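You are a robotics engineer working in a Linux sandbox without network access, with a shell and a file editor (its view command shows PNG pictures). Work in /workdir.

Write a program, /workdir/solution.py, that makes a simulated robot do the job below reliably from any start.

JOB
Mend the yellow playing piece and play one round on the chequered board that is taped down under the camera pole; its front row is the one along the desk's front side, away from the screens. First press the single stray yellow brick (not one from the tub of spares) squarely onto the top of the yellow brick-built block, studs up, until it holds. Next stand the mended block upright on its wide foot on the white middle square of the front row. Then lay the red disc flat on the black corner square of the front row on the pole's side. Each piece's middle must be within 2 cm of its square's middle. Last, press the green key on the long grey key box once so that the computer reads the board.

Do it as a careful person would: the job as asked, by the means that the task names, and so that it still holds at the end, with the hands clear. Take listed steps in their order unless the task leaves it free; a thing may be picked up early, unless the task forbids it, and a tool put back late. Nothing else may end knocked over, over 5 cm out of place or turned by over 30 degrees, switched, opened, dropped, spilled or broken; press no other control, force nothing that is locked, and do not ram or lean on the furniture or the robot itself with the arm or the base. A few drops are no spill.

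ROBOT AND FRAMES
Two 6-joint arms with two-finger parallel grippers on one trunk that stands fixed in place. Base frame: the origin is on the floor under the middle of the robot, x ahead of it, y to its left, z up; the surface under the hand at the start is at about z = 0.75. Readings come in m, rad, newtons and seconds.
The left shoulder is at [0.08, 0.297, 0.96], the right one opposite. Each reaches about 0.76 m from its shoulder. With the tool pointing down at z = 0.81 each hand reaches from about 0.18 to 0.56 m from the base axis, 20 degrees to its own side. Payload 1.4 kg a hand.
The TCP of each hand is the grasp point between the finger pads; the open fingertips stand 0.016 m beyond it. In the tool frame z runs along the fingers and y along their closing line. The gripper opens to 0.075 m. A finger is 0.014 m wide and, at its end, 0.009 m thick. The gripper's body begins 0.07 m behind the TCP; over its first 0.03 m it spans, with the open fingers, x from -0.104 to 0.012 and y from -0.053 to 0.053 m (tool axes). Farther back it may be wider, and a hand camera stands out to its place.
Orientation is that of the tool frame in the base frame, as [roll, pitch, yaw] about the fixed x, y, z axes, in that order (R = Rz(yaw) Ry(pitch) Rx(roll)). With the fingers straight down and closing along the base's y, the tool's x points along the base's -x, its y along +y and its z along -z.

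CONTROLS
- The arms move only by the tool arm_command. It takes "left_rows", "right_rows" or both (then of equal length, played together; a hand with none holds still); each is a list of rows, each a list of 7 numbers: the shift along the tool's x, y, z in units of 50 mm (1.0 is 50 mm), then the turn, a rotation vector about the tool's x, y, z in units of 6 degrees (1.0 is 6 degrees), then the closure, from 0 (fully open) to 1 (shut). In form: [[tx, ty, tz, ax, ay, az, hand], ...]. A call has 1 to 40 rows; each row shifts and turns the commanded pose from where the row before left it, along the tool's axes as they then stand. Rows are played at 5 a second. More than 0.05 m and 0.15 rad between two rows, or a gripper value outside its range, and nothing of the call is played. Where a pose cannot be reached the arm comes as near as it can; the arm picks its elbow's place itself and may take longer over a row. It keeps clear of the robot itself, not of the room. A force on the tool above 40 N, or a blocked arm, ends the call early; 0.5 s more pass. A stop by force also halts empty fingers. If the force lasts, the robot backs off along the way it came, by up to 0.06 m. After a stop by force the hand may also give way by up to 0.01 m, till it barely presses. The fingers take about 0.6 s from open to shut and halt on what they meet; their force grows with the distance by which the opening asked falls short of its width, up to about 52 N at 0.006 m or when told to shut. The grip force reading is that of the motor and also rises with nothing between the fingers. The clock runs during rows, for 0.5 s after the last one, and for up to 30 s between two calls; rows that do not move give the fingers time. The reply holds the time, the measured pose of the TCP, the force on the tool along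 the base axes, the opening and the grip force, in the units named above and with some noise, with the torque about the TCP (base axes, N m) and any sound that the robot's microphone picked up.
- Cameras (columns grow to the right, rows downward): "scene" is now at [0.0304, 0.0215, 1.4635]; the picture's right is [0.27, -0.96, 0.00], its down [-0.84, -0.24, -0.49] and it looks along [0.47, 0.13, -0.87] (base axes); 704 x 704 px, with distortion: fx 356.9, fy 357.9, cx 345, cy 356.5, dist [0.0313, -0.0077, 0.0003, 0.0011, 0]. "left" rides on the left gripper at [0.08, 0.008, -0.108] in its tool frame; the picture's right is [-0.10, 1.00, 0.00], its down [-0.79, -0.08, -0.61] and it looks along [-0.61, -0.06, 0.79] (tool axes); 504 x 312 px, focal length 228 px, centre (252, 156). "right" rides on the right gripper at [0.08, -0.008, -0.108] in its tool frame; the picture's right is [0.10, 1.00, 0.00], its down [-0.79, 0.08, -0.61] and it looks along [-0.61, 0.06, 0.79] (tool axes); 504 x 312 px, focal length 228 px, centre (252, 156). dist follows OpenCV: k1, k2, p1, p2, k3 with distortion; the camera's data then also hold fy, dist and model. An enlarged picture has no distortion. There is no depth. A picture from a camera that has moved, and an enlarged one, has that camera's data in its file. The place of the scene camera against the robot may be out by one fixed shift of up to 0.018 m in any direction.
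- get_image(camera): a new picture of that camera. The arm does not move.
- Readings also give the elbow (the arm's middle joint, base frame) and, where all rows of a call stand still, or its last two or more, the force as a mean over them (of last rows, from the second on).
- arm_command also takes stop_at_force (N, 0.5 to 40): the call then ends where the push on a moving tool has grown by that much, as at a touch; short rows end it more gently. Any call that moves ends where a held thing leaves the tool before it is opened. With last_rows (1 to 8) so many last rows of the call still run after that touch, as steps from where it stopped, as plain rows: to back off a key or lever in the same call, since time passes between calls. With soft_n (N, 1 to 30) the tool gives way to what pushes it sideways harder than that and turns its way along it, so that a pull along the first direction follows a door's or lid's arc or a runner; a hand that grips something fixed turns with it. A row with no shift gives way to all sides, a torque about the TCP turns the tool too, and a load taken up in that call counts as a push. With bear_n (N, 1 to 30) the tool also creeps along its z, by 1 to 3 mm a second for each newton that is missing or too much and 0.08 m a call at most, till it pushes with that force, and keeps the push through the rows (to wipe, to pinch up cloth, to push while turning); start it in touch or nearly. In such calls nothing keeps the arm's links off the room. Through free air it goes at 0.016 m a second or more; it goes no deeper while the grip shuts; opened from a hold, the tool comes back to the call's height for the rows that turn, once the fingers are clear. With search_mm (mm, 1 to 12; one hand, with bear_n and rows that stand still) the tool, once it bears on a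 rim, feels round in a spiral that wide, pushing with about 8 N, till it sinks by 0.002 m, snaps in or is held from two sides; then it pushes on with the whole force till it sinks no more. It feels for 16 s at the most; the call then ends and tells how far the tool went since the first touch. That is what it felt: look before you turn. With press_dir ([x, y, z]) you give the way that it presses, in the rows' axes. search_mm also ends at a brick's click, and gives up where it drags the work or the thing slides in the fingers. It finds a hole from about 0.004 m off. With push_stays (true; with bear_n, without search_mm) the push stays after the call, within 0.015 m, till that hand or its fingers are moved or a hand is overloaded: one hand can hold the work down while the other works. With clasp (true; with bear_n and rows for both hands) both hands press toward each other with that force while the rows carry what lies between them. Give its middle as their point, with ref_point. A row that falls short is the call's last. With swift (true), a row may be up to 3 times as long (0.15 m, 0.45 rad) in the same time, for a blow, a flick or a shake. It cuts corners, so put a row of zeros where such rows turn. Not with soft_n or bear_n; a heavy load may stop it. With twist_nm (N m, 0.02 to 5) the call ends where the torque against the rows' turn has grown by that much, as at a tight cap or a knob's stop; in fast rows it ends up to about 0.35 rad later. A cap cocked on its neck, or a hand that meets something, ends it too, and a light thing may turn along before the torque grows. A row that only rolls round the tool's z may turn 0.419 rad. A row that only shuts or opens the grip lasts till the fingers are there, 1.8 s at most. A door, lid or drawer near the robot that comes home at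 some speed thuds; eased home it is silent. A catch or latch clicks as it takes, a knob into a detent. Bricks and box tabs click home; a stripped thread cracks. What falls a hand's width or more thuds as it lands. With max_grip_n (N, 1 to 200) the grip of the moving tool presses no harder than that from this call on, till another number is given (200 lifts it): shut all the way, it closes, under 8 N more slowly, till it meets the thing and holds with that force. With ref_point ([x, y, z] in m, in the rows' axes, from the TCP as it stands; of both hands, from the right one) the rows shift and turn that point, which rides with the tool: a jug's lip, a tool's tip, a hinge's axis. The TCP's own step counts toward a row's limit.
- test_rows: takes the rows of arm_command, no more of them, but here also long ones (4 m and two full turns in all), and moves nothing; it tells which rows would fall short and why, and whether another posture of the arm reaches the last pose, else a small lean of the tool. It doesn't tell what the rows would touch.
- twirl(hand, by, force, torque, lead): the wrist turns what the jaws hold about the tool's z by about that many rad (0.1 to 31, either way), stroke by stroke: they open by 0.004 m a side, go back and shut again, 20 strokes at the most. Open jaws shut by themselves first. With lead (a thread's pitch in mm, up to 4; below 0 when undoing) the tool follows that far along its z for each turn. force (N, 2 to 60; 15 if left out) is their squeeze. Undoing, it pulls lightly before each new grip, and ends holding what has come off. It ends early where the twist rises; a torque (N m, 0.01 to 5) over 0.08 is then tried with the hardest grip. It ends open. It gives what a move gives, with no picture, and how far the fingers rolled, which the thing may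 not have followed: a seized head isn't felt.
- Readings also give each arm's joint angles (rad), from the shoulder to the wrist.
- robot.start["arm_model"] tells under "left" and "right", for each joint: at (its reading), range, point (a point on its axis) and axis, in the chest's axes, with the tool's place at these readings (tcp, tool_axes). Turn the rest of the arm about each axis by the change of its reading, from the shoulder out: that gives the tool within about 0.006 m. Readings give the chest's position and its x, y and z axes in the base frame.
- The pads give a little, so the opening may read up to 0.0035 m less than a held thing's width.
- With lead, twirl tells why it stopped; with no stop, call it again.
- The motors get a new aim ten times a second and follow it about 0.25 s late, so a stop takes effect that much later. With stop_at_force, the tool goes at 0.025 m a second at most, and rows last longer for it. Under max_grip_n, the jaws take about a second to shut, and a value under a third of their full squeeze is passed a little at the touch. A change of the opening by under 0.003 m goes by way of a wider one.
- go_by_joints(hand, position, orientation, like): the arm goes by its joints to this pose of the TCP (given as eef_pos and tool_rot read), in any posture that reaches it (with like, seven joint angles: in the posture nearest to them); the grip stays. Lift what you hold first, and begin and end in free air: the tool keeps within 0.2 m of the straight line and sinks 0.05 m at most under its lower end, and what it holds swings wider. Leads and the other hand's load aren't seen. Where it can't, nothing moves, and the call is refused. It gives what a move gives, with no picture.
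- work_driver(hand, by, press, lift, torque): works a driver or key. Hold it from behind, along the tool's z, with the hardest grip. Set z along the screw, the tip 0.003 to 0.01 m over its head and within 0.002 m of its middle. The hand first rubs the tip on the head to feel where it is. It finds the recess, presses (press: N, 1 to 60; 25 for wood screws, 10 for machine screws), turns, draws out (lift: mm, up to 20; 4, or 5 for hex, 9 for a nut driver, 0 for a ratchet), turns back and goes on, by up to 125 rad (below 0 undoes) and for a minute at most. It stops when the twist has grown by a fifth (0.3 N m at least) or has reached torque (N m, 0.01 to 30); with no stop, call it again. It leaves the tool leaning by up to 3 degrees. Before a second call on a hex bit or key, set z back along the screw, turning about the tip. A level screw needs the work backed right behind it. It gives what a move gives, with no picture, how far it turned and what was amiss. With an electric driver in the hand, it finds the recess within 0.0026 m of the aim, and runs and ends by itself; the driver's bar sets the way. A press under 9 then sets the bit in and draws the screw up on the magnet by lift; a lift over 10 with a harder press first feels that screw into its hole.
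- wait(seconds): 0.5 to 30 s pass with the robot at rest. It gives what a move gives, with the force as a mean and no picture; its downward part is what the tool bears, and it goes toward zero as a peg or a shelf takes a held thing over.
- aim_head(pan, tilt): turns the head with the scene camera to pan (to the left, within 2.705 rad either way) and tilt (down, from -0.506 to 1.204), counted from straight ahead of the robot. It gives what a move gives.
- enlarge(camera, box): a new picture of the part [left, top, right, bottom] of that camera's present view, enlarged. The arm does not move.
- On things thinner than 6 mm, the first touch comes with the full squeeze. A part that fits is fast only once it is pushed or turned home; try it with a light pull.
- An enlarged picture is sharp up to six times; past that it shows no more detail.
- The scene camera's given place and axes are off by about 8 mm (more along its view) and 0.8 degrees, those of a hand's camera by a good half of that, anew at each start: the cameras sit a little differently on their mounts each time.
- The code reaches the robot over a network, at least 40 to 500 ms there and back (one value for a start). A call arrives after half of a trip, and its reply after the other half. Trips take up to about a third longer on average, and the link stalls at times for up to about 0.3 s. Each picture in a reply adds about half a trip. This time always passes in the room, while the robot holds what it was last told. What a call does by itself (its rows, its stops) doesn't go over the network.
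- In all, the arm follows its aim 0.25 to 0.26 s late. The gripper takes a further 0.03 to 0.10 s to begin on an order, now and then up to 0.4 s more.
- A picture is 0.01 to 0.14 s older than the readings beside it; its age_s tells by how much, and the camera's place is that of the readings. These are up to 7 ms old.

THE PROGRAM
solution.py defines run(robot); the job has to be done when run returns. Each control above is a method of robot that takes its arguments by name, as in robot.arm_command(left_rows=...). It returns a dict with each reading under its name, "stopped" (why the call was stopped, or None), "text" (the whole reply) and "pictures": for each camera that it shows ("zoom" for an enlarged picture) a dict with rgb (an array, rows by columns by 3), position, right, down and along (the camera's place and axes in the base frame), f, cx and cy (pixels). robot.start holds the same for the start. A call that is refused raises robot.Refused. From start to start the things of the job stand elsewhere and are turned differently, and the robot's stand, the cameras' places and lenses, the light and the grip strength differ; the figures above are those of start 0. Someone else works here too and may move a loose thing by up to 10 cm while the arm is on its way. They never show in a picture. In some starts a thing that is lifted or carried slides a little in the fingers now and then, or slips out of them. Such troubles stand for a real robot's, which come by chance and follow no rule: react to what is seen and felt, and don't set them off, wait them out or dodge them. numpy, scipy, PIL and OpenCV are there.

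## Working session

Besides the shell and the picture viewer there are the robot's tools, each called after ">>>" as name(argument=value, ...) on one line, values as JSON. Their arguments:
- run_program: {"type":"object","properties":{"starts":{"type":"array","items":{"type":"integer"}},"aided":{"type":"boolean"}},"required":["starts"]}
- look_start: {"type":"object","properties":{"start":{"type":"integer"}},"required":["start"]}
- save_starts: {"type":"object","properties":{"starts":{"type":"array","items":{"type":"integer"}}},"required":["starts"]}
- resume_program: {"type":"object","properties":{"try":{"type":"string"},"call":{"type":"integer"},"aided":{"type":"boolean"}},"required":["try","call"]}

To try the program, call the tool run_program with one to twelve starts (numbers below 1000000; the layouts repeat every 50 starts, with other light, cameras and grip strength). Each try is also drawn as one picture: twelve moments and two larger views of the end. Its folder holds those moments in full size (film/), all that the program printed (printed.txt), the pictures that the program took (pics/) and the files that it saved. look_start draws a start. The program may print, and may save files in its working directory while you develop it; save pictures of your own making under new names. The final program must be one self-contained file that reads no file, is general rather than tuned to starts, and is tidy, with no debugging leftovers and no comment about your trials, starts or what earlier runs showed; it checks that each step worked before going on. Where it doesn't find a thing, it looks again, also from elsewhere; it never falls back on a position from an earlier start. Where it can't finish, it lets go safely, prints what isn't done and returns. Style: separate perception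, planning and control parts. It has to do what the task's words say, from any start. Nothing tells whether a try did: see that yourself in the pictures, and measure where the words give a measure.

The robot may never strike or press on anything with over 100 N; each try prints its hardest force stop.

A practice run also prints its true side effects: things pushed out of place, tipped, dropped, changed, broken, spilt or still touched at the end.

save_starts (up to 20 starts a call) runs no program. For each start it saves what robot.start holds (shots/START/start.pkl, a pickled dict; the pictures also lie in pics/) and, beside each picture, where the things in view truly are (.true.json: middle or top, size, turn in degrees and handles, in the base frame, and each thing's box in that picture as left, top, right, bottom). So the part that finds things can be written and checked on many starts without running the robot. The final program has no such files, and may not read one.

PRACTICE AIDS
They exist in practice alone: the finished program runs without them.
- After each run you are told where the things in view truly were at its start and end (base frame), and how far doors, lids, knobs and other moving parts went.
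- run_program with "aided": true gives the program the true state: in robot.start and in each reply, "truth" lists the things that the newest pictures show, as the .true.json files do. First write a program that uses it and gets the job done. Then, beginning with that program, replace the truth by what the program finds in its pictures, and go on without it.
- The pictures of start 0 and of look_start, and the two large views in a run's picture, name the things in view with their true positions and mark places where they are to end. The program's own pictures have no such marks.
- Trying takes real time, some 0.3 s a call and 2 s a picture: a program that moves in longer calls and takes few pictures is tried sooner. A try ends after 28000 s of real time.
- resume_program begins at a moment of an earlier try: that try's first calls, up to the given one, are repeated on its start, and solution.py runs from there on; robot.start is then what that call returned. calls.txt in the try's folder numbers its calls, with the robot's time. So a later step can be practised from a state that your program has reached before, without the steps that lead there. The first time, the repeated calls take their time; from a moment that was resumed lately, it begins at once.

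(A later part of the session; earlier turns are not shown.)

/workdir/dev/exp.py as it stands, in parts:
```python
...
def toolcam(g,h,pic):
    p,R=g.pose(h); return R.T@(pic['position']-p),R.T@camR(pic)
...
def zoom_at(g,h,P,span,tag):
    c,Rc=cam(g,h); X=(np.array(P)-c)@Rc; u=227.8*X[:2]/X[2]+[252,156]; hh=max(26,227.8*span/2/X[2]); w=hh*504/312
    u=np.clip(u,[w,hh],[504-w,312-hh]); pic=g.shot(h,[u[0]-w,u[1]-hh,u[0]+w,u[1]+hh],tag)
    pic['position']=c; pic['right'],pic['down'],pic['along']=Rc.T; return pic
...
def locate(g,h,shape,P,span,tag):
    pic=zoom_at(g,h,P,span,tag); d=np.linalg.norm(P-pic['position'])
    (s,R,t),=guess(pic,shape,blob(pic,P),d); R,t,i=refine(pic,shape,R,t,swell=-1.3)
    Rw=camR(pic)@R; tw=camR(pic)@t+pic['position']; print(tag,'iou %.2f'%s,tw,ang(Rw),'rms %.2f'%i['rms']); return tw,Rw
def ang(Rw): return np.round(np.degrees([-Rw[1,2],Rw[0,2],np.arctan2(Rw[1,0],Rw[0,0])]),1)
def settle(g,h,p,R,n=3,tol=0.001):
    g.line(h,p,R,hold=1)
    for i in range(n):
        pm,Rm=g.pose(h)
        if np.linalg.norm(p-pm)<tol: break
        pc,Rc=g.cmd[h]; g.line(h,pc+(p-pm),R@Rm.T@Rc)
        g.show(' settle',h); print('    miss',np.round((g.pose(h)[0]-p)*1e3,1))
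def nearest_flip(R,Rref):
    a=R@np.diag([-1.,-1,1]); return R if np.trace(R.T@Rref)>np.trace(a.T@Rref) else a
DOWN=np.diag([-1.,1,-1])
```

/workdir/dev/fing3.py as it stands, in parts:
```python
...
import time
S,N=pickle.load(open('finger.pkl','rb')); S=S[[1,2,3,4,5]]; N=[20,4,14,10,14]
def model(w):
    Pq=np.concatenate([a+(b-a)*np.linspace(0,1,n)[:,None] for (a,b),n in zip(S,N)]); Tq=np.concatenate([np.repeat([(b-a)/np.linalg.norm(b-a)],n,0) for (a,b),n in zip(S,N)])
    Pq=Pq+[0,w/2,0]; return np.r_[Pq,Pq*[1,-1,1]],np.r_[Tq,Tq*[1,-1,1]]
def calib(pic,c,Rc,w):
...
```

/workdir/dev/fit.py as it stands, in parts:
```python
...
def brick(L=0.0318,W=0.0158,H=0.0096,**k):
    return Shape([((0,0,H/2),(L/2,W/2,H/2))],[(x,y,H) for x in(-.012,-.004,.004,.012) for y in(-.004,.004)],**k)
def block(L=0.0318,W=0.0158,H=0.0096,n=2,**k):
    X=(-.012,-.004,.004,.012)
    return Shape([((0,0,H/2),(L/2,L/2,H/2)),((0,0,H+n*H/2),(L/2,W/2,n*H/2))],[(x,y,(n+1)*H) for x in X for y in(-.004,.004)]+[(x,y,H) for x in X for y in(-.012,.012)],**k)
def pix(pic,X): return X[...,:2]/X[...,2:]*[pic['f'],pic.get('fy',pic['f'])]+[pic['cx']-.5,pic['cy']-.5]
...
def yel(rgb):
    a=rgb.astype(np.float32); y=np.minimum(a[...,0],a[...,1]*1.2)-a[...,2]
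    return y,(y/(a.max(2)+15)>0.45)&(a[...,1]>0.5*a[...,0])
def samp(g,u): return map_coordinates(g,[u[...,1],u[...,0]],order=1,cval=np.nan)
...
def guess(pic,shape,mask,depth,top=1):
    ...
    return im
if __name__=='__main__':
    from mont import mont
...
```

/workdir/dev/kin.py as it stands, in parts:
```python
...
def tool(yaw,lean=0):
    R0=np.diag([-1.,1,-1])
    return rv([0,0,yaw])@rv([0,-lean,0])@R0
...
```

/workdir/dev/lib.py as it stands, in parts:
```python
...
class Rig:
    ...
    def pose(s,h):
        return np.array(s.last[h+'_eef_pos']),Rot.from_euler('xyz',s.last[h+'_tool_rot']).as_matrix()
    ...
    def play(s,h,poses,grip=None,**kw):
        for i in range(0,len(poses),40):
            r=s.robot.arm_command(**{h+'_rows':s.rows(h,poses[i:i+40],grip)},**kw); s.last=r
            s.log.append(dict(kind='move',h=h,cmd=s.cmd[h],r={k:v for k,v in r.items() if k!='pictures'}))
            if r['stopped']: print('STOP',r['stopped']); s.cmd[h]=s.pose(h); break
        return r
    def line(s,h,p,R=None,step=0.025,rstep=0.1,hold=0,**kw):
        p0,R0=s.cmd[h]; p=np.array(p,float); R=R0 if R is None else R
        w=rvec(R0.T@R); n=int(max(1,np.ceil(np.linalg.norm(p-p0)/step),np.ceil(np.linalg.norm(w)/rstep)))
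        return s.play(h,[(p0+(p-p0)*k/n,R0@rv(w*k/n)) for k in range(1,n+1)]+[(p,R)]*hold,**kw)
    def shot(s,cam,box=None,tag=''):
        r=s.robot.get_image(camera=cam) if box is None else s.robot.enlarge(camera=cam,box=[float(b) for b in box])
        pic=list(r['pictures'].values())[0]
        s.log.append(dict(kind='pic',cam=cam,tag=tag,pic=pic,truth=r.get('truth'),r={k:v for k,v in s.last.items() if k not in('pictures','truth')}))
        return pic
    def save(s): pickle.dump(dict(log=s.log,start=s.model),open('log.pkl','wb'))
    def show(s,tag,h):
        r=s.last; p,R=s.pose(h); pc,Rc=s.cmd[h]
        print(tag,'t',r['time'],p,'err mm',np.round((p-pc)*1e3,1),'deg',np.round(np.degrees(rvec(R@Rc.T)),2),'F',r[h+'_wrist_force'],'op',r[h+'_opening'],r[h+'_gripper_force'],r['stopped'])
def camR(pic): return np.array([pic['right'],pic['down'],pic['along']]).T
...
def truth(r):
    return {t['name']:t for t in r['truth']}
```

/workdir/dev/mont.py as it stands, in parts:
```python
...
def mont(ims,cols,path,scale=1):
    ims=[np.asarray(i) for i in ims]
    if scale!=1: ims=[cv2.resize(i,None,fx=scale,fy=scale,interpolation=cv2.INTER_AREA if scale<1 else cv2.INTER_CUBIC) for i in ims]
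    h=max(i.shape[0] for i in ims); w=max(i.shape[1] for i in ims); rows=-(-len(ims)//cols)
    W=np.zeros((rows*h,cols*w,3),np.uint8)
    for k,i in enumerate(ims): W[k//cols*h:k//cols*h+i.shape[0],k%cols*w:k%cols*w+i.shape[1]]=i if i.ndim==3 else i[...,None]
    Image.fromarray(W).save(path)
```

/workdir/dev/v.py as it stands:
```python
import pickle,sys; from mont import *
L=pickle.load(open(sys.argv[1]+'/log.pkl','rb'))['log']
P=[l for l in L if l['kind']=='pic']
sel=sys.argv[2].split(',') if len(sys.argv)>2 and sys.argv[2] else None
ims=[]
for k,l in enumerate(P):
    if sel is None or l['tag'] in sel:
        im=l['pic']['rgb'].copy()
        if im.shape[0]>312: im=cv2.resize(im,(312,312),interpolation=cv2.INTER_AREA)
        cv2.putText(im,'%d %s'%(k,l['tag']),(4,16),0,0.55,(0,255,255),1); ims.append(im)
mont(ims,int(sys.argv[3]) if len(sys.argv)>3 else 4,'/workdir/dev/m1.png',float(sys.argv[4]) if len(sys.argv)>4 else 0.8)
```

View /workdir/dev/m1.png

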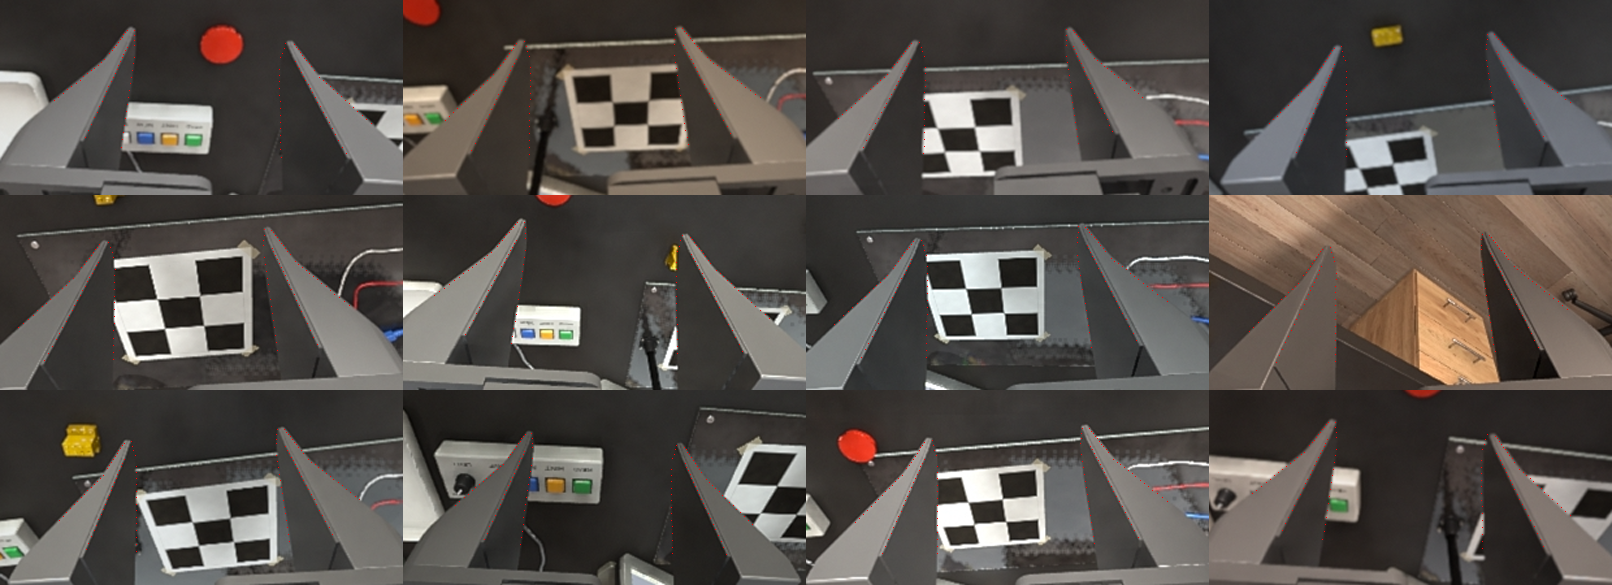

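```bash
cd /workdir; cat >> dev/exp.py <<'E'
def calibrate(g,h):
    import fing3
    pic=g.model['pictures'][h]; c,Rc=toolcam(g,h,pic); D,sc,sec,u=fing3.calib(pic,c,Rc,g.last[h+'_opening'])
    g.mount=getattr(g,'mount',{}); g.mount[h]=(c+Rc@D-np.array([-0.0012,0,0.0044]),Rc); print('mount',g.mount[h][0],sc)
E
sed -i "s#open('finger.pkl'#open('/workdir/dev/finger.pkl'#" dev/fing3.py
cat > solution.py <<'E'
import sys; sys.path.insert(0,'/workdir/dev')
from exp import *
def run(robot):
    g=Rig(robot); T=truth(robot.start); h='left'; calibrate(g,h)
    g.line('right',[0.25,-0.35,0.95],tool(0))
    b=np.array(T['top brick']['centre']); k=np.array(T['middle brick']['centre'])
    R=tool(np.radians(-90))
    SB=brick(); SK=block()
    g.line(h,[b[0],b[1],0.83],R,hold=1)
    t,Rb=locate(g,h,SB,b,0.07,'brick')
    for z in(0.045,0.035):
        Rg=nearest_flip(Rb@DOWN,R); settle(g,h,t+Rb@[0,0,z],Rg,n=1)
        t,Rb=locate(g,h,SB,t+[0,0,.005],0.055,'brick')
    Rg=nearest_flip(Rb@DOWN,R); g.line(h,g.cmd[h][0],grip=0.55,hold=1)
    settle(g,h,t+Rb@[0,0,0.024],Rg)
    p,Rc=g.cmd[h]; g.line(h,p-[0,0,0.025],step=0.002,stop_at_force=4); g.show('touch',h); print(g.last['text'][:300]); print('tcp above base',Rb.T@(g.pose(h)[0]-t))
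    t2,Rb2=locate(g,h,SB,t+[0,0,.005],0.04,'touch');print('tcp above base',Rb2.T@(g.pose(h)[0]-t2))
    g.line(h,g.cmd[h][0]+[0,0,0.001],hold=1); g.show('up',h)
    g.line(h,g.cmd[h][0],grip=1,hold=3); g.show('shut',h)
    zoom_at(g,h,t+[0,0,.005],0.04,'gripped')
    g.line(h,g.cmd[h][0]+[0,0,0.06],hold=1); g.show('lift',h)
    p,Rt=g.pose(h); th,Rh=locate(g,h,SB,p+Rt@[0,0,0.011],0.04,'held'); th=Rt.T@(th-p); Rh=Rt.T@Rh; print('in hand',th,ang(DOWN@Rh))
    R=nearest_flip(tool(np.radians(T['middle brick']['yaw'])),tool(np.radians(-40)))
    g.line(h,k+[0,0,0.075]+R@[-0.025,0,0],R,hold=1)
    tk,Rk=locate(g,h,SK,k-[0,0,0.01],0.08,'block')
    for gap in(0.04,0.025,0.015,0.008,0.004):
        Rg=nearest_flip(Rk@Rh.T,R); settle(g,h,tk+Rk@[0,0,0.0288+gap]-Rg@th,Rg,n=2)
        zoom_at(g,h,tk+[0,0,0.02+gap/2],0.07,'hover')
    r=g.play(h,[g.cmd[h]]*3,bear_n=20,search_mm=4); print(r['text']); g.show('search',h)
    zoom_at(g,h,tk+[0,0,0.02],0.07,'pressed')
    g.cmd[h]=g.pose(h); g.line(h,g.cmd[h][0]+[0,0,0.02],step=0.005,hold=1); g.show('lift',h)
    zoom_at(g,h,tk+[0,0,0.03],0.08,'lifted'); g.shot('scene',[290,360,400,470],'scene')
    g.save()
E
```

```text
(no output)
```

>>> run_program(starts=[0], aided=true)

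```text
start 0: the program ran to its end; ended at 46 s after 43 calls; force stops 0; side effects: block/cap is still touched; picture: runs/007_start0/film.png
truly, at the start (base frame, m): middle brick middle [0.296, 0.117, 0.774], turned 129.0 degrees; block middle [0.302, 0.122, 0.755], turned 129.0 degrees; front centre square top [0.479, 0.163, 0.753], turned -90.0 degrees; disc middle [0.254, 0.031, 0.753], turned -83.0 degrees; front right square top [0.479, 0.105, 0.753], turned -90.0 degrees; read key middle [0.499, -0.144, 0.782], slid to -0.0 (shut 0.0, open 0.002); top brick middle [0.27, 0.23, 0.755], turned -90.0 degrees; lower brick middle [0.296, 0.117, 0.764], turned 129.0 degrees; foot brick middle [0.29, 0.112, 0.755], turned 129.0 degrees; hint key middle [0.499, -0.178, 0.781], slid to -0.0 (shut 0.0, open 0.002); new key middle [0.499, -0.212, 0.781], slid to -0.0 (shut 0.0, open 0.002); key box middle [0.495, -0.22, 0.765], turned -90.0 degrees; save key middle [0.499, -0.246, 0.781], slid to -0.0 (shut 0.0, open 0.002); level dial middle [0.497, -0.29, 0.788], turned to 0.0 degrees (shut 0.0, open 70.0); white wire middle [0.5, 0.5, 0.754]; camera shutter middle [0.523, 0.141, 1.225], slid to 0.022 (shut 0.0, open 0.022)
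truly, at the end (base frame, m): middle brick middle [0.36, 0.063, 0.774], turned 138.0 degrees; block middle [0.365, 0.069, 0.755], turned 138.0 degrees; front centre square top [0.479, 0.163, 0.753], turned -90.0 degrees; disc middle [0.254, 0.031, 0.753], turned -83.0 degrees; front right square top [0.479, 0.105, 0.753], turned -90.0 degrees; read key middle [0.499, -0.144, 0.782], slid to -0.0 (shut 0.0, open 0.002); top brick middle [0.335, 0.082, 0.792], turned -52.0 degrees; lower brick middle [0.36, 0.063, 0.764], turned 138.0 degrees; foot brick middle [0.354, 0.057, 0.755], turned 138.0 degrees; level dial middle [0.497, -0.29, 0.788], turned to 0.0 degrees (shut 0.0, open 70.0); hint key middle [0.499, -0.178, 0.781], slid to -0.0 (shut 0.0, open 0.002); save key middle [0.499, -0.246, 0.781], slid to -0.0 (shut 0.0, open 0.002); new key middle [0.499, -0.212, 0.781], slid to -0.0 (shut 0.0, open 0.002); key box middle [0.495, -0.22, 0.765], turned -90.0 degrees; piece tray middle [0.525, -0.435, 0.761], turned -90.0 degrees; kitchen scale tare button middle [0.434, -0.675, 0.769], slid to -0.0 (shut 0.0, open 0.002)
truly, parts that move: read key slides from 0 (shut) to 2 (open) mm: -0 at the start, -0 to -0 on the way, -0 at the end; hint key slides from 0 (shut) to 2 (open) mm: -0 at the start, -0 to -0 on the way, -0 at the end; new key slides from 0 (shut) to 2 (open) mm: -0 at the start, -0 to -0 on the way, -0 at the end; save key slides from 0 (shut) to 2 (open) mm: -0 at the start, -0 to -0 on the way, -0 at the end; level dial turns from 0 (shut) to 70 (open) degrees: 0 at the start, 0 to 0 on the way, 0 at the end; camera shutter slides from 0 (shut) to 22 (open) mm: 22 at the start, 22 to 22 on the way, 22 at the end; kitchen scale tare button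 slides from 0 (shut) to 2 (open) mm: -0 at the start, -0 to -0 on the way, -0 at the end
.4, 1.2] op 0.0147 51.7 None
    miss [-0.6  1.  -0.9]
 settle t 29.9 [0.2811 0.1218 0.8327] err mm [-0.2  1.1  0.7] deg [ 0.44 -0.2   0.15] F [0.4, 0.9, 0.5] op 0.0147 52.4 None
    miss [ 0.6 -0.2 -0.8]
 settle t 31.7 [0.2816 0.1216 0.8238] err mm [0.4 0.8 2.1] deg [ 0.24  0.05 -0.02] F [0.2, -0.3, 2.0] op 0.0147 52.4 None
    miss [0.8 0.3 0.3]
 settle t 33.5 [0.282  0.1206 0.8168] err mm [1.4 0.5 1.8] deg [ 0.05 -0.25 -0.03] F [-0.3, 1.0, 2.3] op 0.0147 51.5 None
    miss [ 1.  -0.2  0.3]
 settle t 34.2 [0.2805 0.1211 0.8157] err mm [0.8 0.7 1. ] deg [ 0.21 -0.19 -0.1 ] F [0.1, 1.0, 1.9] op 0.0147 51.8 None
    miss [-0.5  0.3 -0.8]
 settle t 36.0 [0.2819 0.1203 0.8118] err mm [0.2 1.4 0.1] deg [ 0.28  0.01 -0.11] F [0.8, 0.7, 1.0] op 0.0147 51.8 None
    miss [ 0.8 -0.3 -0.7]
 settle t 36.8 [0.2797 0.121  0.8112] err mm [-1.2  1.8 -1.2] deg [0.33 0.11 0.05] F [-0.6, 0.8, 0.5] op 0.0147 51.4 None
    miss [-1.4  0.4 -1.3]
STOP stopped in row 3 (left hand): it sank and bears again, or is held from two sides; the commanded pose is now the measured one
time: 44.3
left_eef_pos: [0.3341, 0.0698, 0.7978]
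left_tool_rot: [3.124, 0.544, 2.241]
left_wrist_force: [0.5, -0.3, 1.2]
left_mean force: [-4.39, 5.18, 12.85]
left_moment: [-0.03, -0.05, 0.01]
left_opening: 0.0147
left_gripper_force: 51.9
left_joint angles: [0.677, 0.311, 0.0, 2.325, -0.031, 1.473, -0.192]
left_elbow: [0.1377, 0.2353, 1.2094]
right_eef_pos: [0.25, -0.3514, 0.9498]
right_tool_rot: [-3.131, 0.005, 3.138]
right_wrist_force: [0.1, 0.1, -0.4]
right_mean force: [0.09, 0.08, -0.12]
right_moment: [-0.01, -0.02, 0.02]
right_opening: 0.0749
right_gripper_force: 0.0
right_joint angles: [-0.209, -0.122, 0.0, 2.059, 1.197, 1.581, -0.208]
right_elbow: [0.051, -0.2975, 1.221]
left joints allow a turn about the tool's z of: [1.92, -2.269]
the left tool went since the first touch: [0.0509, -0.0458, -0.0023]
chest position: [-0.0001, -0.0003, 0.96]
chest axes: [[1.0, 0.0, 0.0], [0.0, 1.0, 0.0], [0.0, 0.0, 1.0]]
head pan, tilt: [0.274, 1.065]
stopped in row 3 (left hand): it sank and bears again, or is held from two sides; the commanded pose is now the measured one
search t 44.3 [0.3341 0.0698 0.7978] err mm [0. 0. 0.] deg [0. 0. 0.] F [0.5, -0.3, 1.2] op 0.0147 51.9 stopped in row 3 (left hand): it sank and bears again, or is held from two sides; the commanded pose is now the measured one
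lift t 46.1 [0.3275 0.0751 0.8087] err mm [-6.6  5.3 -9.1] deg [1.08 1.31 0.03] F [-0.3, 0.1, -2.1] op 0.0147 52.2 None
```

```bash
cd /workdir/dev; python3 v.py ../runs/007_start0 "" 4 1; grep -v "^right\|^chest\|^head\|elbow\|angles" ../runs/007_start0/printed.txt | cut -c1-250
```

```text
mount [ 0.073   0.0038 -0.1016] 0.7907230044754852
brick iou 0.96 [0.2696 0.2204 0.7551] [ 5.2 -0.7 90.7] rms 0.45
 settle t 10.2 [0.2677 0.2165 0.7987] err mm [-0.3  0.9  1.1] deg [-0.27  0.29 -0.17] F [-2.2, 3.5, 0.7] op 0.0749 0.1 None
    miss [-1.3  0.2 -1.2]
brick iou 0.96 [0.2657 0.2184 0.7487] [-10.7  -1.1  90.7] rms 0.29
 settle t 12.7 [0.2645 0.2252 0.7829] err mm [ 0.3  1.  -0.4] deg [ 0.66  0.43 -0.05] F [3.4, -2.3, -1.8] op 0.0749 0.1 None
    miss [-0.5  0.3 -0.1]
brick iou 0.96 [0.2696 0.2222 0.7529] [-0.3 -1.6 91. ] rms 0.38
STOP stopped in row 10 (left hand): the force on the tool changed by as much as was asked; the commanded pose now lies on the row's line, as far along as the tool got
touch t 17.9 [0.2707 0.2208 0.7654] err mm [0. 0. 0.] deg [0. 0. 0.] F [2.4, -1.1, 0.6] op 0.0344 0.1 stopped in row 10 (left hand): the force on the tool changed by as much as was asked; the commanded pose now lies on the row's line, as far along as
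time: 17.9
left_eef_pos: [0.2707, 0.2208, 0.7654]
left_tool_rot: [3.109, 0.012, 1.585]
left_wrist_force: [2.4, -1.1, 0.6]
left_moment: [0.01, 0.1, 0.0]
left_opening: 0.0344
left_gripper_force: 0.1
tcp above base [-0.0015 -0.0014  0.0125]
touch iou 0.97 [0.267  0.2206 0.7498] [-0.2 -1.6 91. ] rms 0.45
tcp above base [ 0.     -0.0041  0.0155]
up t 19.1 [0.2705 0.2211 0.7655] err mm [-0.2  0.3 -0.9] deg [0.06 0.   0.  ] F [2.0, 0.2, -0.1] op 0.0344 0.0 None
shut t 20.7 [0.2706 0.2213 0.7658] err mm [-0.1  0.5 -0.6] deg [0.17 0.   0.  ] F [0.3, 0.0, 0.1] op 0.0147 52.1 None
lift t 22.1 [0.2666 0.2241 0.8226] err mm [-4.1  3.3 -3.8] deg [ 0.79  0.99 -0.  ] F [0.4, -0.7, -2.0] op 0.0147 51.6 None
held iou 0.68 [0.2663 0.219  0.7885] [21.1 -2.3 92.7] rms 0.85
in hand [-0.0052 -0.0009  0.0341] [   1.8   21.  -178.5]
block iou 0.96 [0.2923 0.1018 0.7514] [ -3.8  -1.7 130.1] rms 0.34
 settle t 27.3 [0.2798 0.1233 0.8481] err mm [-1.8  1.9 -2.9] deg [1.29 0.58 0.44] F [1.5, -1.7, -2.6] op 0.0147 51.8 None
    miss [-0.3  0.3 -0.4]
 settle t 29.1 [0.2799 0.123  0.8326] err mm [-0.7  1.3  1.5] deg [0.43 0.   0.11] F [-1.0, -0.4, 1.2] op 0.0147 51.7 None
    miss [-0.6  1.  -0.9]
 settle t 29.9 [0.2811 0.1218 0.8327] err mm [-0.2  1.1  0.7] deg [ 0.44 -0.2   0.15] F [0.4, 0.9, 0.5] op 0.0147 52.4 None
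    miss [ 0.6 -0.2 -0.8]
 settle t 31.7 [0.2816 0.1216 0.8238] err mm [0.4 0.8 2.1] deg [ 0.24  0.05 -0.02] F [0.2, -0.3, 2.0] op 0.0147 52.4 None
    miss [0.8 0.3 0.3]
 settle t 33.5 [0.282  0.1206 0.8168] err mm [1.4 0.5 1.8] deg [ 0.05 -0.25 -0.03] F [-0.3, 1.0, 2.3] op 0.0147 51.5 None
    miss [ 1.  -0.2  0.3]
 settle t 34.2 [0.2805 0.1211 0.8157] err mm [0.8 0.7 1. ] deg [ 0.21 -0.19 -0.1 ] F [0.1, 1.0, 1.9] op 0.0147 51.8 None
    miss [-0.5  0.3 -0.8]
 settle t 36.0 [0.2819 0.1203 0.8118] err mm [0.2 1.4 0.1] deg [ 0.28  0.01 -0.11] F [0.8, 0.7, 1.0] op 0.0147 51.8 None
    miss [ 0.8 -0.3 -0.7]
 settle t 36.8 [0.2797 0.121  0.8112] err mm [-1.2  1.8 -1.2] deg [0.33 0.11 0.05] F [-0.6, 0.8, 0.5] op 0.0147 51.4 None
    miss [-1.4  0.4 -1.3]
STOP stopped in row 3 (left hand): it sank and bears again, or is held from two sides; the commanded pose is now the measured one
time: 44.3
left_eef_pos: [0.3341, 0.0698, 0.7978]
left_tool_rot: [3.124, 0.544, 2.241]
left_wrist_force: [0.5, -0.3, 1.2]
left_mean force: [-4.39, 5.18, 12.85]
left_moment: [-0.03, -0.05, 0.01]
left_opening: 0.0147
left_gripper_force: 51.9
left joints allow a turn about the tool's z of: [1.92, -2.269]
the left tool went since the first touch: [0.0509, -0.0458, -0.0023]
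stopped in row 3 (left hand): it sank and bears again, or is held from two sides; the commanded pose is now the measured one
search t 44.3 [0.3341 0.0698 0.7978] err mm [0. 0. 0.] deg [0. 0. 0.] F [0.5, -0.3, 1.2] op 0.0147 51.9 stopped in row 3 (left hand): it sank and bears again, or is held from two sides; the commanded pose is now the measured one
lift t 46.1 [0.3275 0.0751 0.8087] err mm [-6.6  5.3 -9.1] deg [1.08 1.31 0.03] F [-0.3, 0.1, -2.1] op 0.0147 52.2 None
```

View /workdir/dev/m1.png

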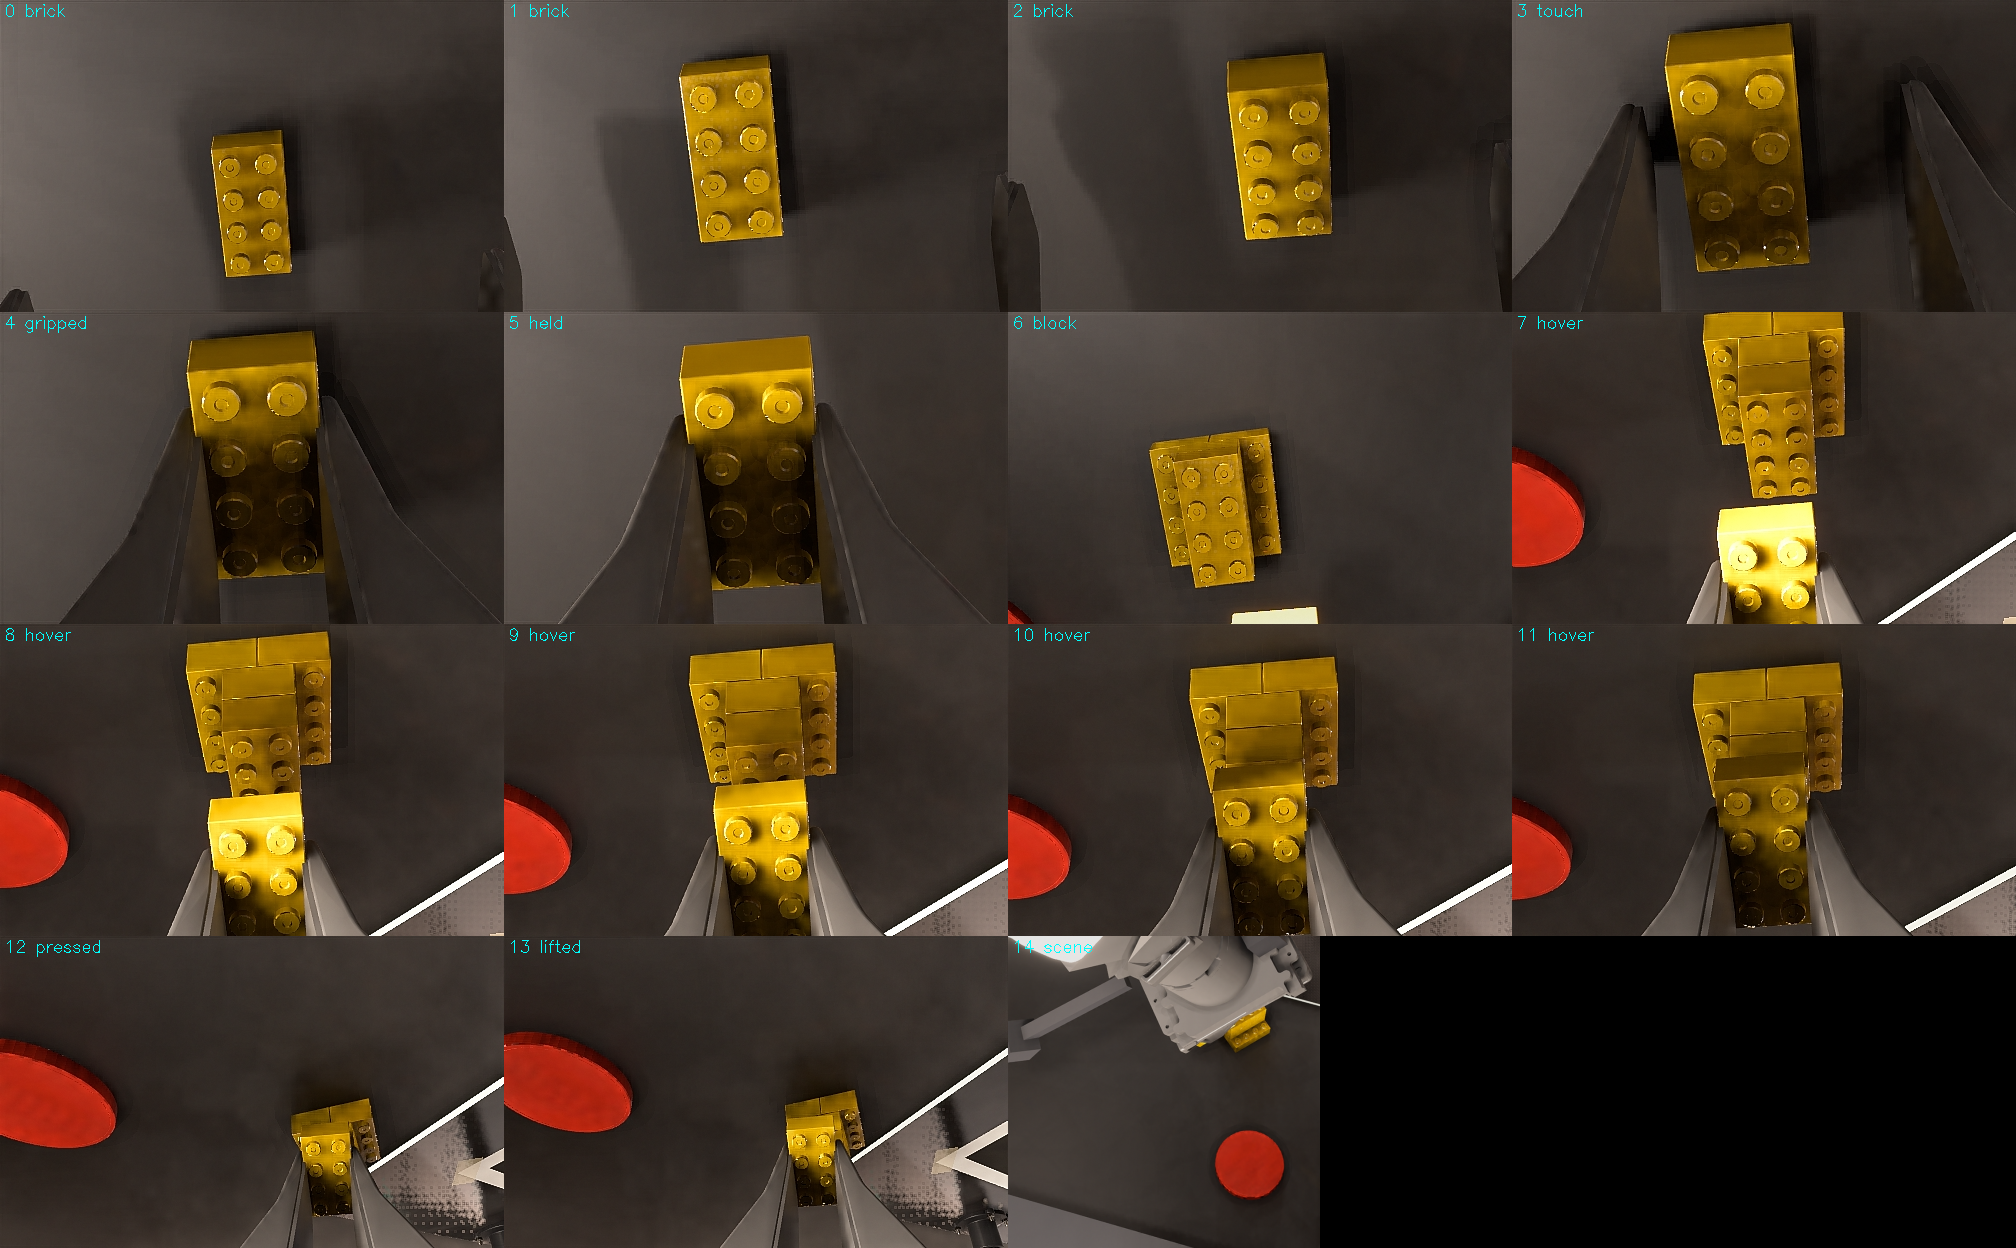

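```bash
cd /workdir/dev; python3 -c "
import pickle,cv2; from mont import *
P=[l for l in pickle.load(open('../runs/007_start0/log.pkl','rb'))['log'] if l['kind']=='pic']
ims=[]
for k,(x,y) in [(3,(140,10)),(5,(160,10)),(6,(125,100)),(9,(170,10))]:
    a=P[k]['pic']['rgb'][y:y+280,x:x+165]; ims.append(a)
for k,(x,y) in [(3,(140,10)),(5,(160,10)),(6,(125,100)),(9,(170,10))]:
    a=P[k]['pic']['rgb'][y:y+280,x:x+165].astype(np.float32); g=cv2.GaussianBlur(np.log(a[...,:2].mean(2)+12),(0,0),0.7); e=np.hypot(cv2.Sobel(g,5,1,0),cv2.Sobel(g,5,0,1))/8; ims.append((255*e/(e+0.04)).astype(np.uint8))
mont(ims,4,'m1.png',2.4)
"
```

```text
(no output)
```

View /workdir/dev/m1.png

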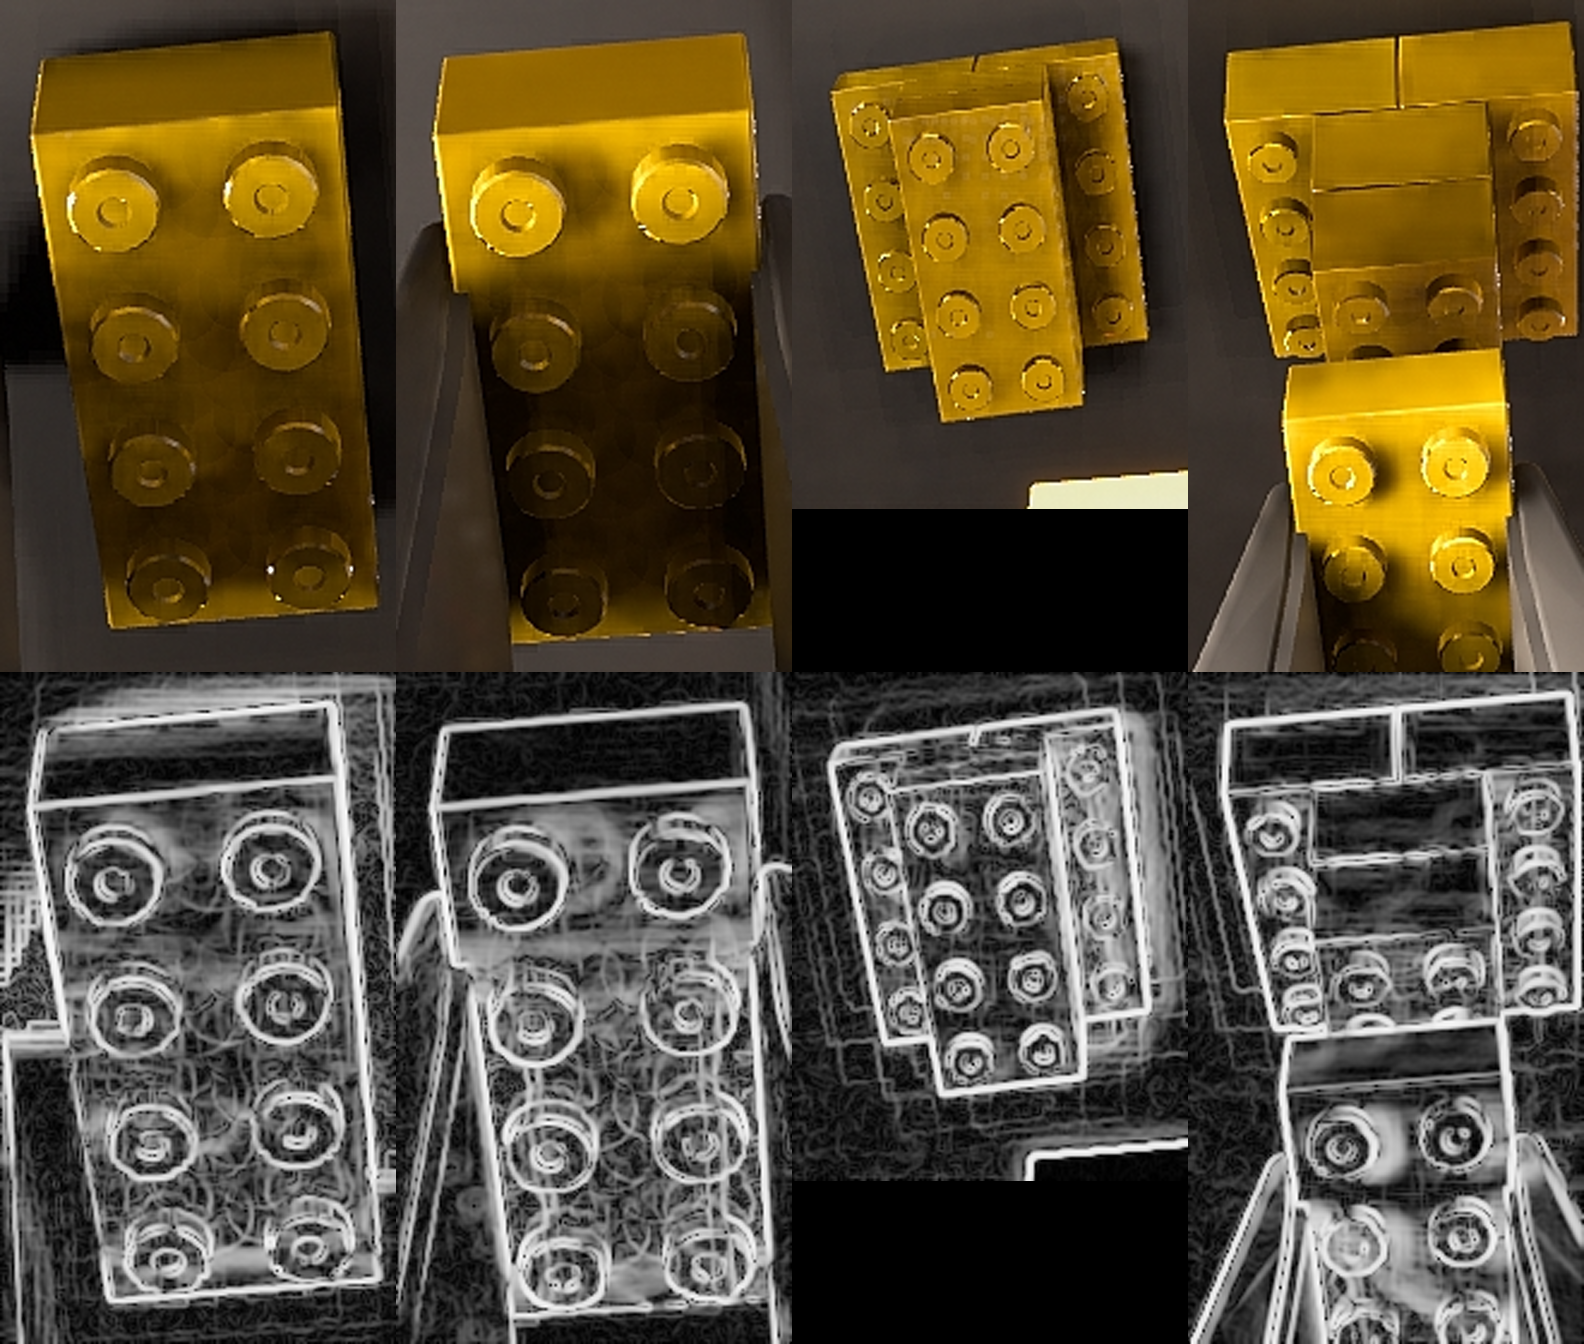

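```bash
cd /workdir/dev; cat > fit2.py <<'E'
from fit import *
from scipy.ndimage import gaussian_filter1d
class Model:
    def __init__(s,n=0,L=0.0318,W=0.0158,H=0.0096,r=0.00235,h=0.0018,ri=0.00085):
        X=(-.012,-.004,.004,.012)
        if n==0: bricks=[(0,0)]; studs=[(x,y,H) for x in X for y in(-.004,.004)]
        else:
            bricks=[(-.008,0),(.008,0)]+[(0,H*k) for k in range(1,n+1)]; studs=[(x,y,(n+1)*H) for x in X for y in(-.004,.004)]+[(x,y,H) for x in X for y in(-.012,.012)]
        s.sil=brick() if n==0 else block(n=n)
        P=[];T=[];F=[];K=[]; hf=np.array([L,W,H])/2; s.boxes=[]
        sg=np.array([[a,b,c] for a in(-1,1) for b in(-1,1) for c in(-1,1)])
        for y,z in bricks:
            c=np.array([0,y,z+H/2]); s.boxes.append((c,hf))
            for ax in range(3):
                m=int(2*hf[ax]/0.0009)
                for k in sg[sg[:,ax]==1]:
                    for u in np.linspace(-1,1,m+2)[1:-1]:
                        v=k*hf; v[ax]*=u; P.append(c+v); T.append(np.eye(3)[ax]); F.append([0,0,0]); K.append(0)
        for c in studs:
            for kind,(rad,z,m) in enumerate(((r,h,16),(ri,h,8),(r+0.00005,0,16))):
                a=np.linspace(0,2*np.pi,m,endpoint=False); ring=np.c_[np.cos(a),np.sin(a),0*a]
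                P+=list(c+rad*ring+[0,0,z]); T+=list(np.cross(ring,[0,0,1])); F+=list(ring if z==0 else np.tile([0,0,1],(m,1))); K+=[kind+1]*m
        s.P=np.array(P);s.T=np.array(T);s.F=np.array(F,float);s.K=np.array(K)
    def visible(s,R,t):
        eye=-R.T@t; d=eye-s.P; d/=np.linalg.norm(d,axis=1)[:,None]; ok=((s.F*d).sum(1)>0.12)|~s.F.any(1)
        for c,hf in s.boxes:
            with np.errstate(divide='ignore',invalid='ignore'):
                a=(c-hf+1e-5-s.P)/d; b=(c+hf-1e-5-s.P)/d
            lo=np.minimum(a,b).max(1); hi=np.maximum(a,b).min(1); ok&=~((lo<hi)&(hi>0))
        return ok
class Edges:
    def __init__(s,pic,blur=0.8):
        a=pic['rgb'].astype(np.float32); L=a[...,:2].mean(2); norm=cv2.GaussianBlur(L,(0,0),5)+15; s.pic=pic
        ch=[cv2.GaussianBlur(c,(0,0),blur) for c in(L,L-a[...,2])]
        G=[(cv2.Scharr(c,5,1,0)/32/norm,cv2.Scharr(c,5,0,1)/32/norm) for c in ch]
        s.A=sum(x*x-y*y for x,y in G); s.B=sum(2*x*y for x,y in G)
    def strength(s,u,n):
        e=samp(s.A,u)*(n[...,0]**2-n[...,1]**2)+samp(s.B,u)*2*n[...,0]*n[...,1]
        return np.sqrt(np.clip(np.nan_to_num(e),0,None))
def normals(pic,X,Tc):
    u=pix(pic,X); d=pix(pic,X+Tc*1e-4)-u; n=np.c_[d[:,1],-d[:,0]]; return u,n/(np.linalg.norm(n,axis=1)[:,None]+1e-12)
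def score(E,M,R,t,keep=None):
    k=M.visible(R,t)&(True if keep is None else keep); u,n=normals(E.pic,M.P[k]@R.T+t,M.T[k]@R.T)
    e=E.strength(u[:,None]+n[:,None]*np.array([-.7,0,.7])[None,:,None],n[:,None]).max(1); return (e/(e+0.03)).mean()
def fit(E,M,R,t,sig=(6,4,3,2,1.5,1.5,1.2,1.2),keep=None,info=False):
    pic=E.pic
    for s in sig:
        k=M.visible(R,t)&(True if keep is None else keep); P=M.P[k]; u,n=normals(pic,P@R.T+t,M.T[k]@R.T)
        o=np.arange(-2.5*s-2,2.5*s+2.01,.25); e=E.strength(u[:,None]+n[:,None]*o[None,:,None],n[:,None])
        e=gaussian_filter1d(e,3.5,axis=1); peak=(e>=np.roll(e,1,1))&(e>np.roll(e,-1,1)); peak[:,[0,-1]]=False
        val=peak*e/(e+0.04)*np.exp(-.5*(o/(1.5*s))**2); j=val.argmax(1); w0=val.max(1); tg=u+n*o[j][:,None]
        for it in range(4):
            Q=P@R.T; X=Q+t; r=((pix(pic,X)-tg)*n).sum(1)
            g=np.c_[n,-(n*X[:,:2]).sum(1)/X[:,2]]*pic['f']/X[:,2:]; Jm=np.c_[g,np.cross(Q,g)]
            w=w0/(1+(r/(0.6*s))**2); Hs=Jm.T@(Jm*w[:,None])+np.diag([1e4]*3+[30]*3)
            dx=-np.linalg.solve(Hs,Jm.T@(w*r)); t=t+dx[:3]; R=rv(dx[3:])@R
    if info: return R,t,dict(r=r,w=w,k=k,tg=tg,n=n,u=u)
    return R,t
def best_fit(E,M,R,t,keep=None):
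    out=[]; c=np.array([0,0,M.P[:,2].max()/2]); ax=np.cross(R[:,2],t); ax/=np.linalg.norm(ax)
    for a in(0,-7,7):
        R1=rv(ax*np.radians(a))@R; R1,t1=fit(E,M,R1,t+R@c-R1@c,keep=keep); out.append((score(E,M,R1,t1,keep),R1,t1))
    return max(out,key=lambda a:a[0]),[round(o[0],2) for o in out]
def over(pic,M,R,t,keep=None,s=2):
    im=cv2.resize(pic['rgb'],None,fx=s,fy=s,interpolation=cv2.INTER_CUBIC); k=M.visible(R,t)&(True if keep is None else keep)
    for u in pix(pic,M.P[k]@R.T+t): cv2.circle(im,tuple(np.round(((u+.5)*s-.5)*16).astype(int)),12,(0,90,255),-1,cv2.LINE_AA,4)
    return im
def report(tag,pic,sc,R,t,al):
    Rw=camR(pic)@R; tw=camR(pic)@t+pic['position']; print(tag,'%.2f'%sc,al,np.round(tw*1e3,1),np.round(np.degrees([-Rw[1,2],Rw[0,2],np.arctan2(Rw[1,0],Rw[0,0])]),1))
if __name__=='__main__':
    from mont import mont; import time
    MB=Model(0); MK=Model(2); ims=[]
    for run,sel in(('004',lambda k,l:l['tag']=='fine' and k%4==0),('005',lambda k,l:k in(2,3,8,9,10,11,12,13)),('007',lambda k,l:k in(0,1,2,3,6))):
        P=[l for l in pickle.load(open(f'../runs/{run}_start0/log.pkl','rb'))['log'] if l['kind']=='pic']
        for k,l in enumerate(P):
            if not sel(k,l): continue
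            pic=l['pic']; M=MK if l['tag'] in('block','hover') else MB; t0=time.time()
            m=yel(pic['rgb'])[1].astype(np.uint8); n,lab,st,_=cv2.connectedComponentsWithStats(cv2.morphologyEx(m,cv2.MORPH_CLOSE,np.ones((5,5),np.uint8))); m=lab==1+st[1:,4].argmax()
            (s,R,t),=guess(pic,M.sil,m,0.17); E=Edges(pic); (sc,R,t),al=best_fit(E,M,R,t); report('%s %d %s %.1fs'%(run,k,l['tag'],time.time()-t0),pic,sc,R,t,al)
            if run=='007' or k==12: ims.append(over(pic,M,R,t)[:,200:750])
    mont(ims[-6:],3,'m1.png')
E
python3 fit2.py
```

```text
004 20 fine 0.4s 0.77 [np.float64(0.77), np.float64(0.77), np.float64(0.77)] [264.7 225.6 754.1] [-2.  -3.3 90.8]
004 24 fine 0.4s 0.77 [np.float64(0.77), np.float64(0.76), np.float64(0.77)] [264.6 225.4 753.7] [-3.  -1.1 90.5]
004 28 fine 0.4s 0.77 [np.float64(0.77), np.float64(0.77), np.float64(0.77)] [264.4 225.1 754.4] [-2.8 -1.2 90.4]
004 32 fine 0.4s 0.76 [np.float64(0.75), np.float64(0.76), np.float64(0.75)] [264.8 226.4 754.5] [-2.  -3.4 90.9]
004 36 fine 0.4s 0.77 [np.float64(0.75), np.float64(0.76), np.float64(0.77)] [264.3 225.5 754.4] [-0.5 -1.  91.6]
004 40 fine 0.4s 0.77 [np.float64(0.76), np.float64(0.77), np.float64(0.76)] [264.1 224.7 754.3] [-1.9 -3.2 90.8]
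004 44 fine 0.4s 0.77 [np.float64(0.77), np.float64(0.76), np.float64(0.77)] [264.5 226.1 754. ] [-2.8 -1.  90.7]
004 48 fine 0.4s 0.76 [np.float64(0.75), np.float64(0.76), np.float64(0.75)] [265.3 226.2 754.3] [-2.  -3.5 91. ]
004 52 fine 0.4s 0.76 [np.float64(0.76), np.float64(0.76), np.float64(0.76)] [264.4 225.8 753.7] [-1.8 -3.3 91. ]
005 2 brick 0.4s 0.82 [np.float64(0.82), np.float64(0.82), np.float64(0.71)] [278.4 225.1 776.1] [-3.  -1.5 90.7]
005 3 brick 0.4s 0.80 [np.float64(0.8), np.float64(0.8), np.float64(0.75)] [276.2 222.5 774.7] [-3.  -1.6 91. ]
005 8 block 0.8s 0.73 [np.float64(0.73), np.float64(0.73), np.float64(0.66)] [295.  112.8 776. ] [ -3.8  -0.4 129.6]
005 9 hover 0.8s 0.75 [np.float64(0.75), np.float64(0.75), np.float64(0.62)] [296.4 113.8 778.3] [ -3.5  -1.3 129.9]
005 10 hover 0.8s 0.75 [np.float64(0.75), np.float64(0.67), np.float64(0.62)] [295.9 114.2 778.2] [ -3.4  -1.5 129.7]
005 11 hover 0.8s 0.50 [np.float64(0.42), np.float64(0.37), np.float64(0.5)] [292.5 118.2 777.4] [  4.    5.  129.5]
005 12 hover 0.8s 0.51 [np.float64(0.49), np.float64(0.4), np.float64(0.51)] [291.5 118.5 778.6] [  3.9   4.6 128.9]
005 13 hover 0.5s 0.46 [np.float64(0.46), np.float64(0.37), np.float64(0.44)] [289.2 123.9 787.9] [  1.1   0.1 127.9]
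007 0 brick 0.3s 0.80 [np.float64(0.8), np.float64(0.8), np.float64(0.72)] [269.4 217.  748.8] [-2.7 -1.4 90.8]
007 1 brick 0.3s 0.82 [np.float64(0.82), np.float64(0.82), np.float64(0.69)] [265.6 217.8 745.9] [-3.  -1.5 90.8]
007 2 brick 0.3s 0.79 [np.float64(0.79), np.float64(0.79), np.float64(0.69)] [269.8 220.1 750.4] [-2.8 -2.  90.9]
007 3 touch 0.4s 0.80 [np.float64(0.8), np.float64(0.8), np.float64(0.61)] [266.9 219.  747.4] [-3.4 -1.3 90.9]
007 6 block 0.8s 0.74 [np.float64(0.74), np.float64(0.74), np.float64(0.66)] [292.6 100.6 747.6] [ -3.8  -0.1 129.7]
```

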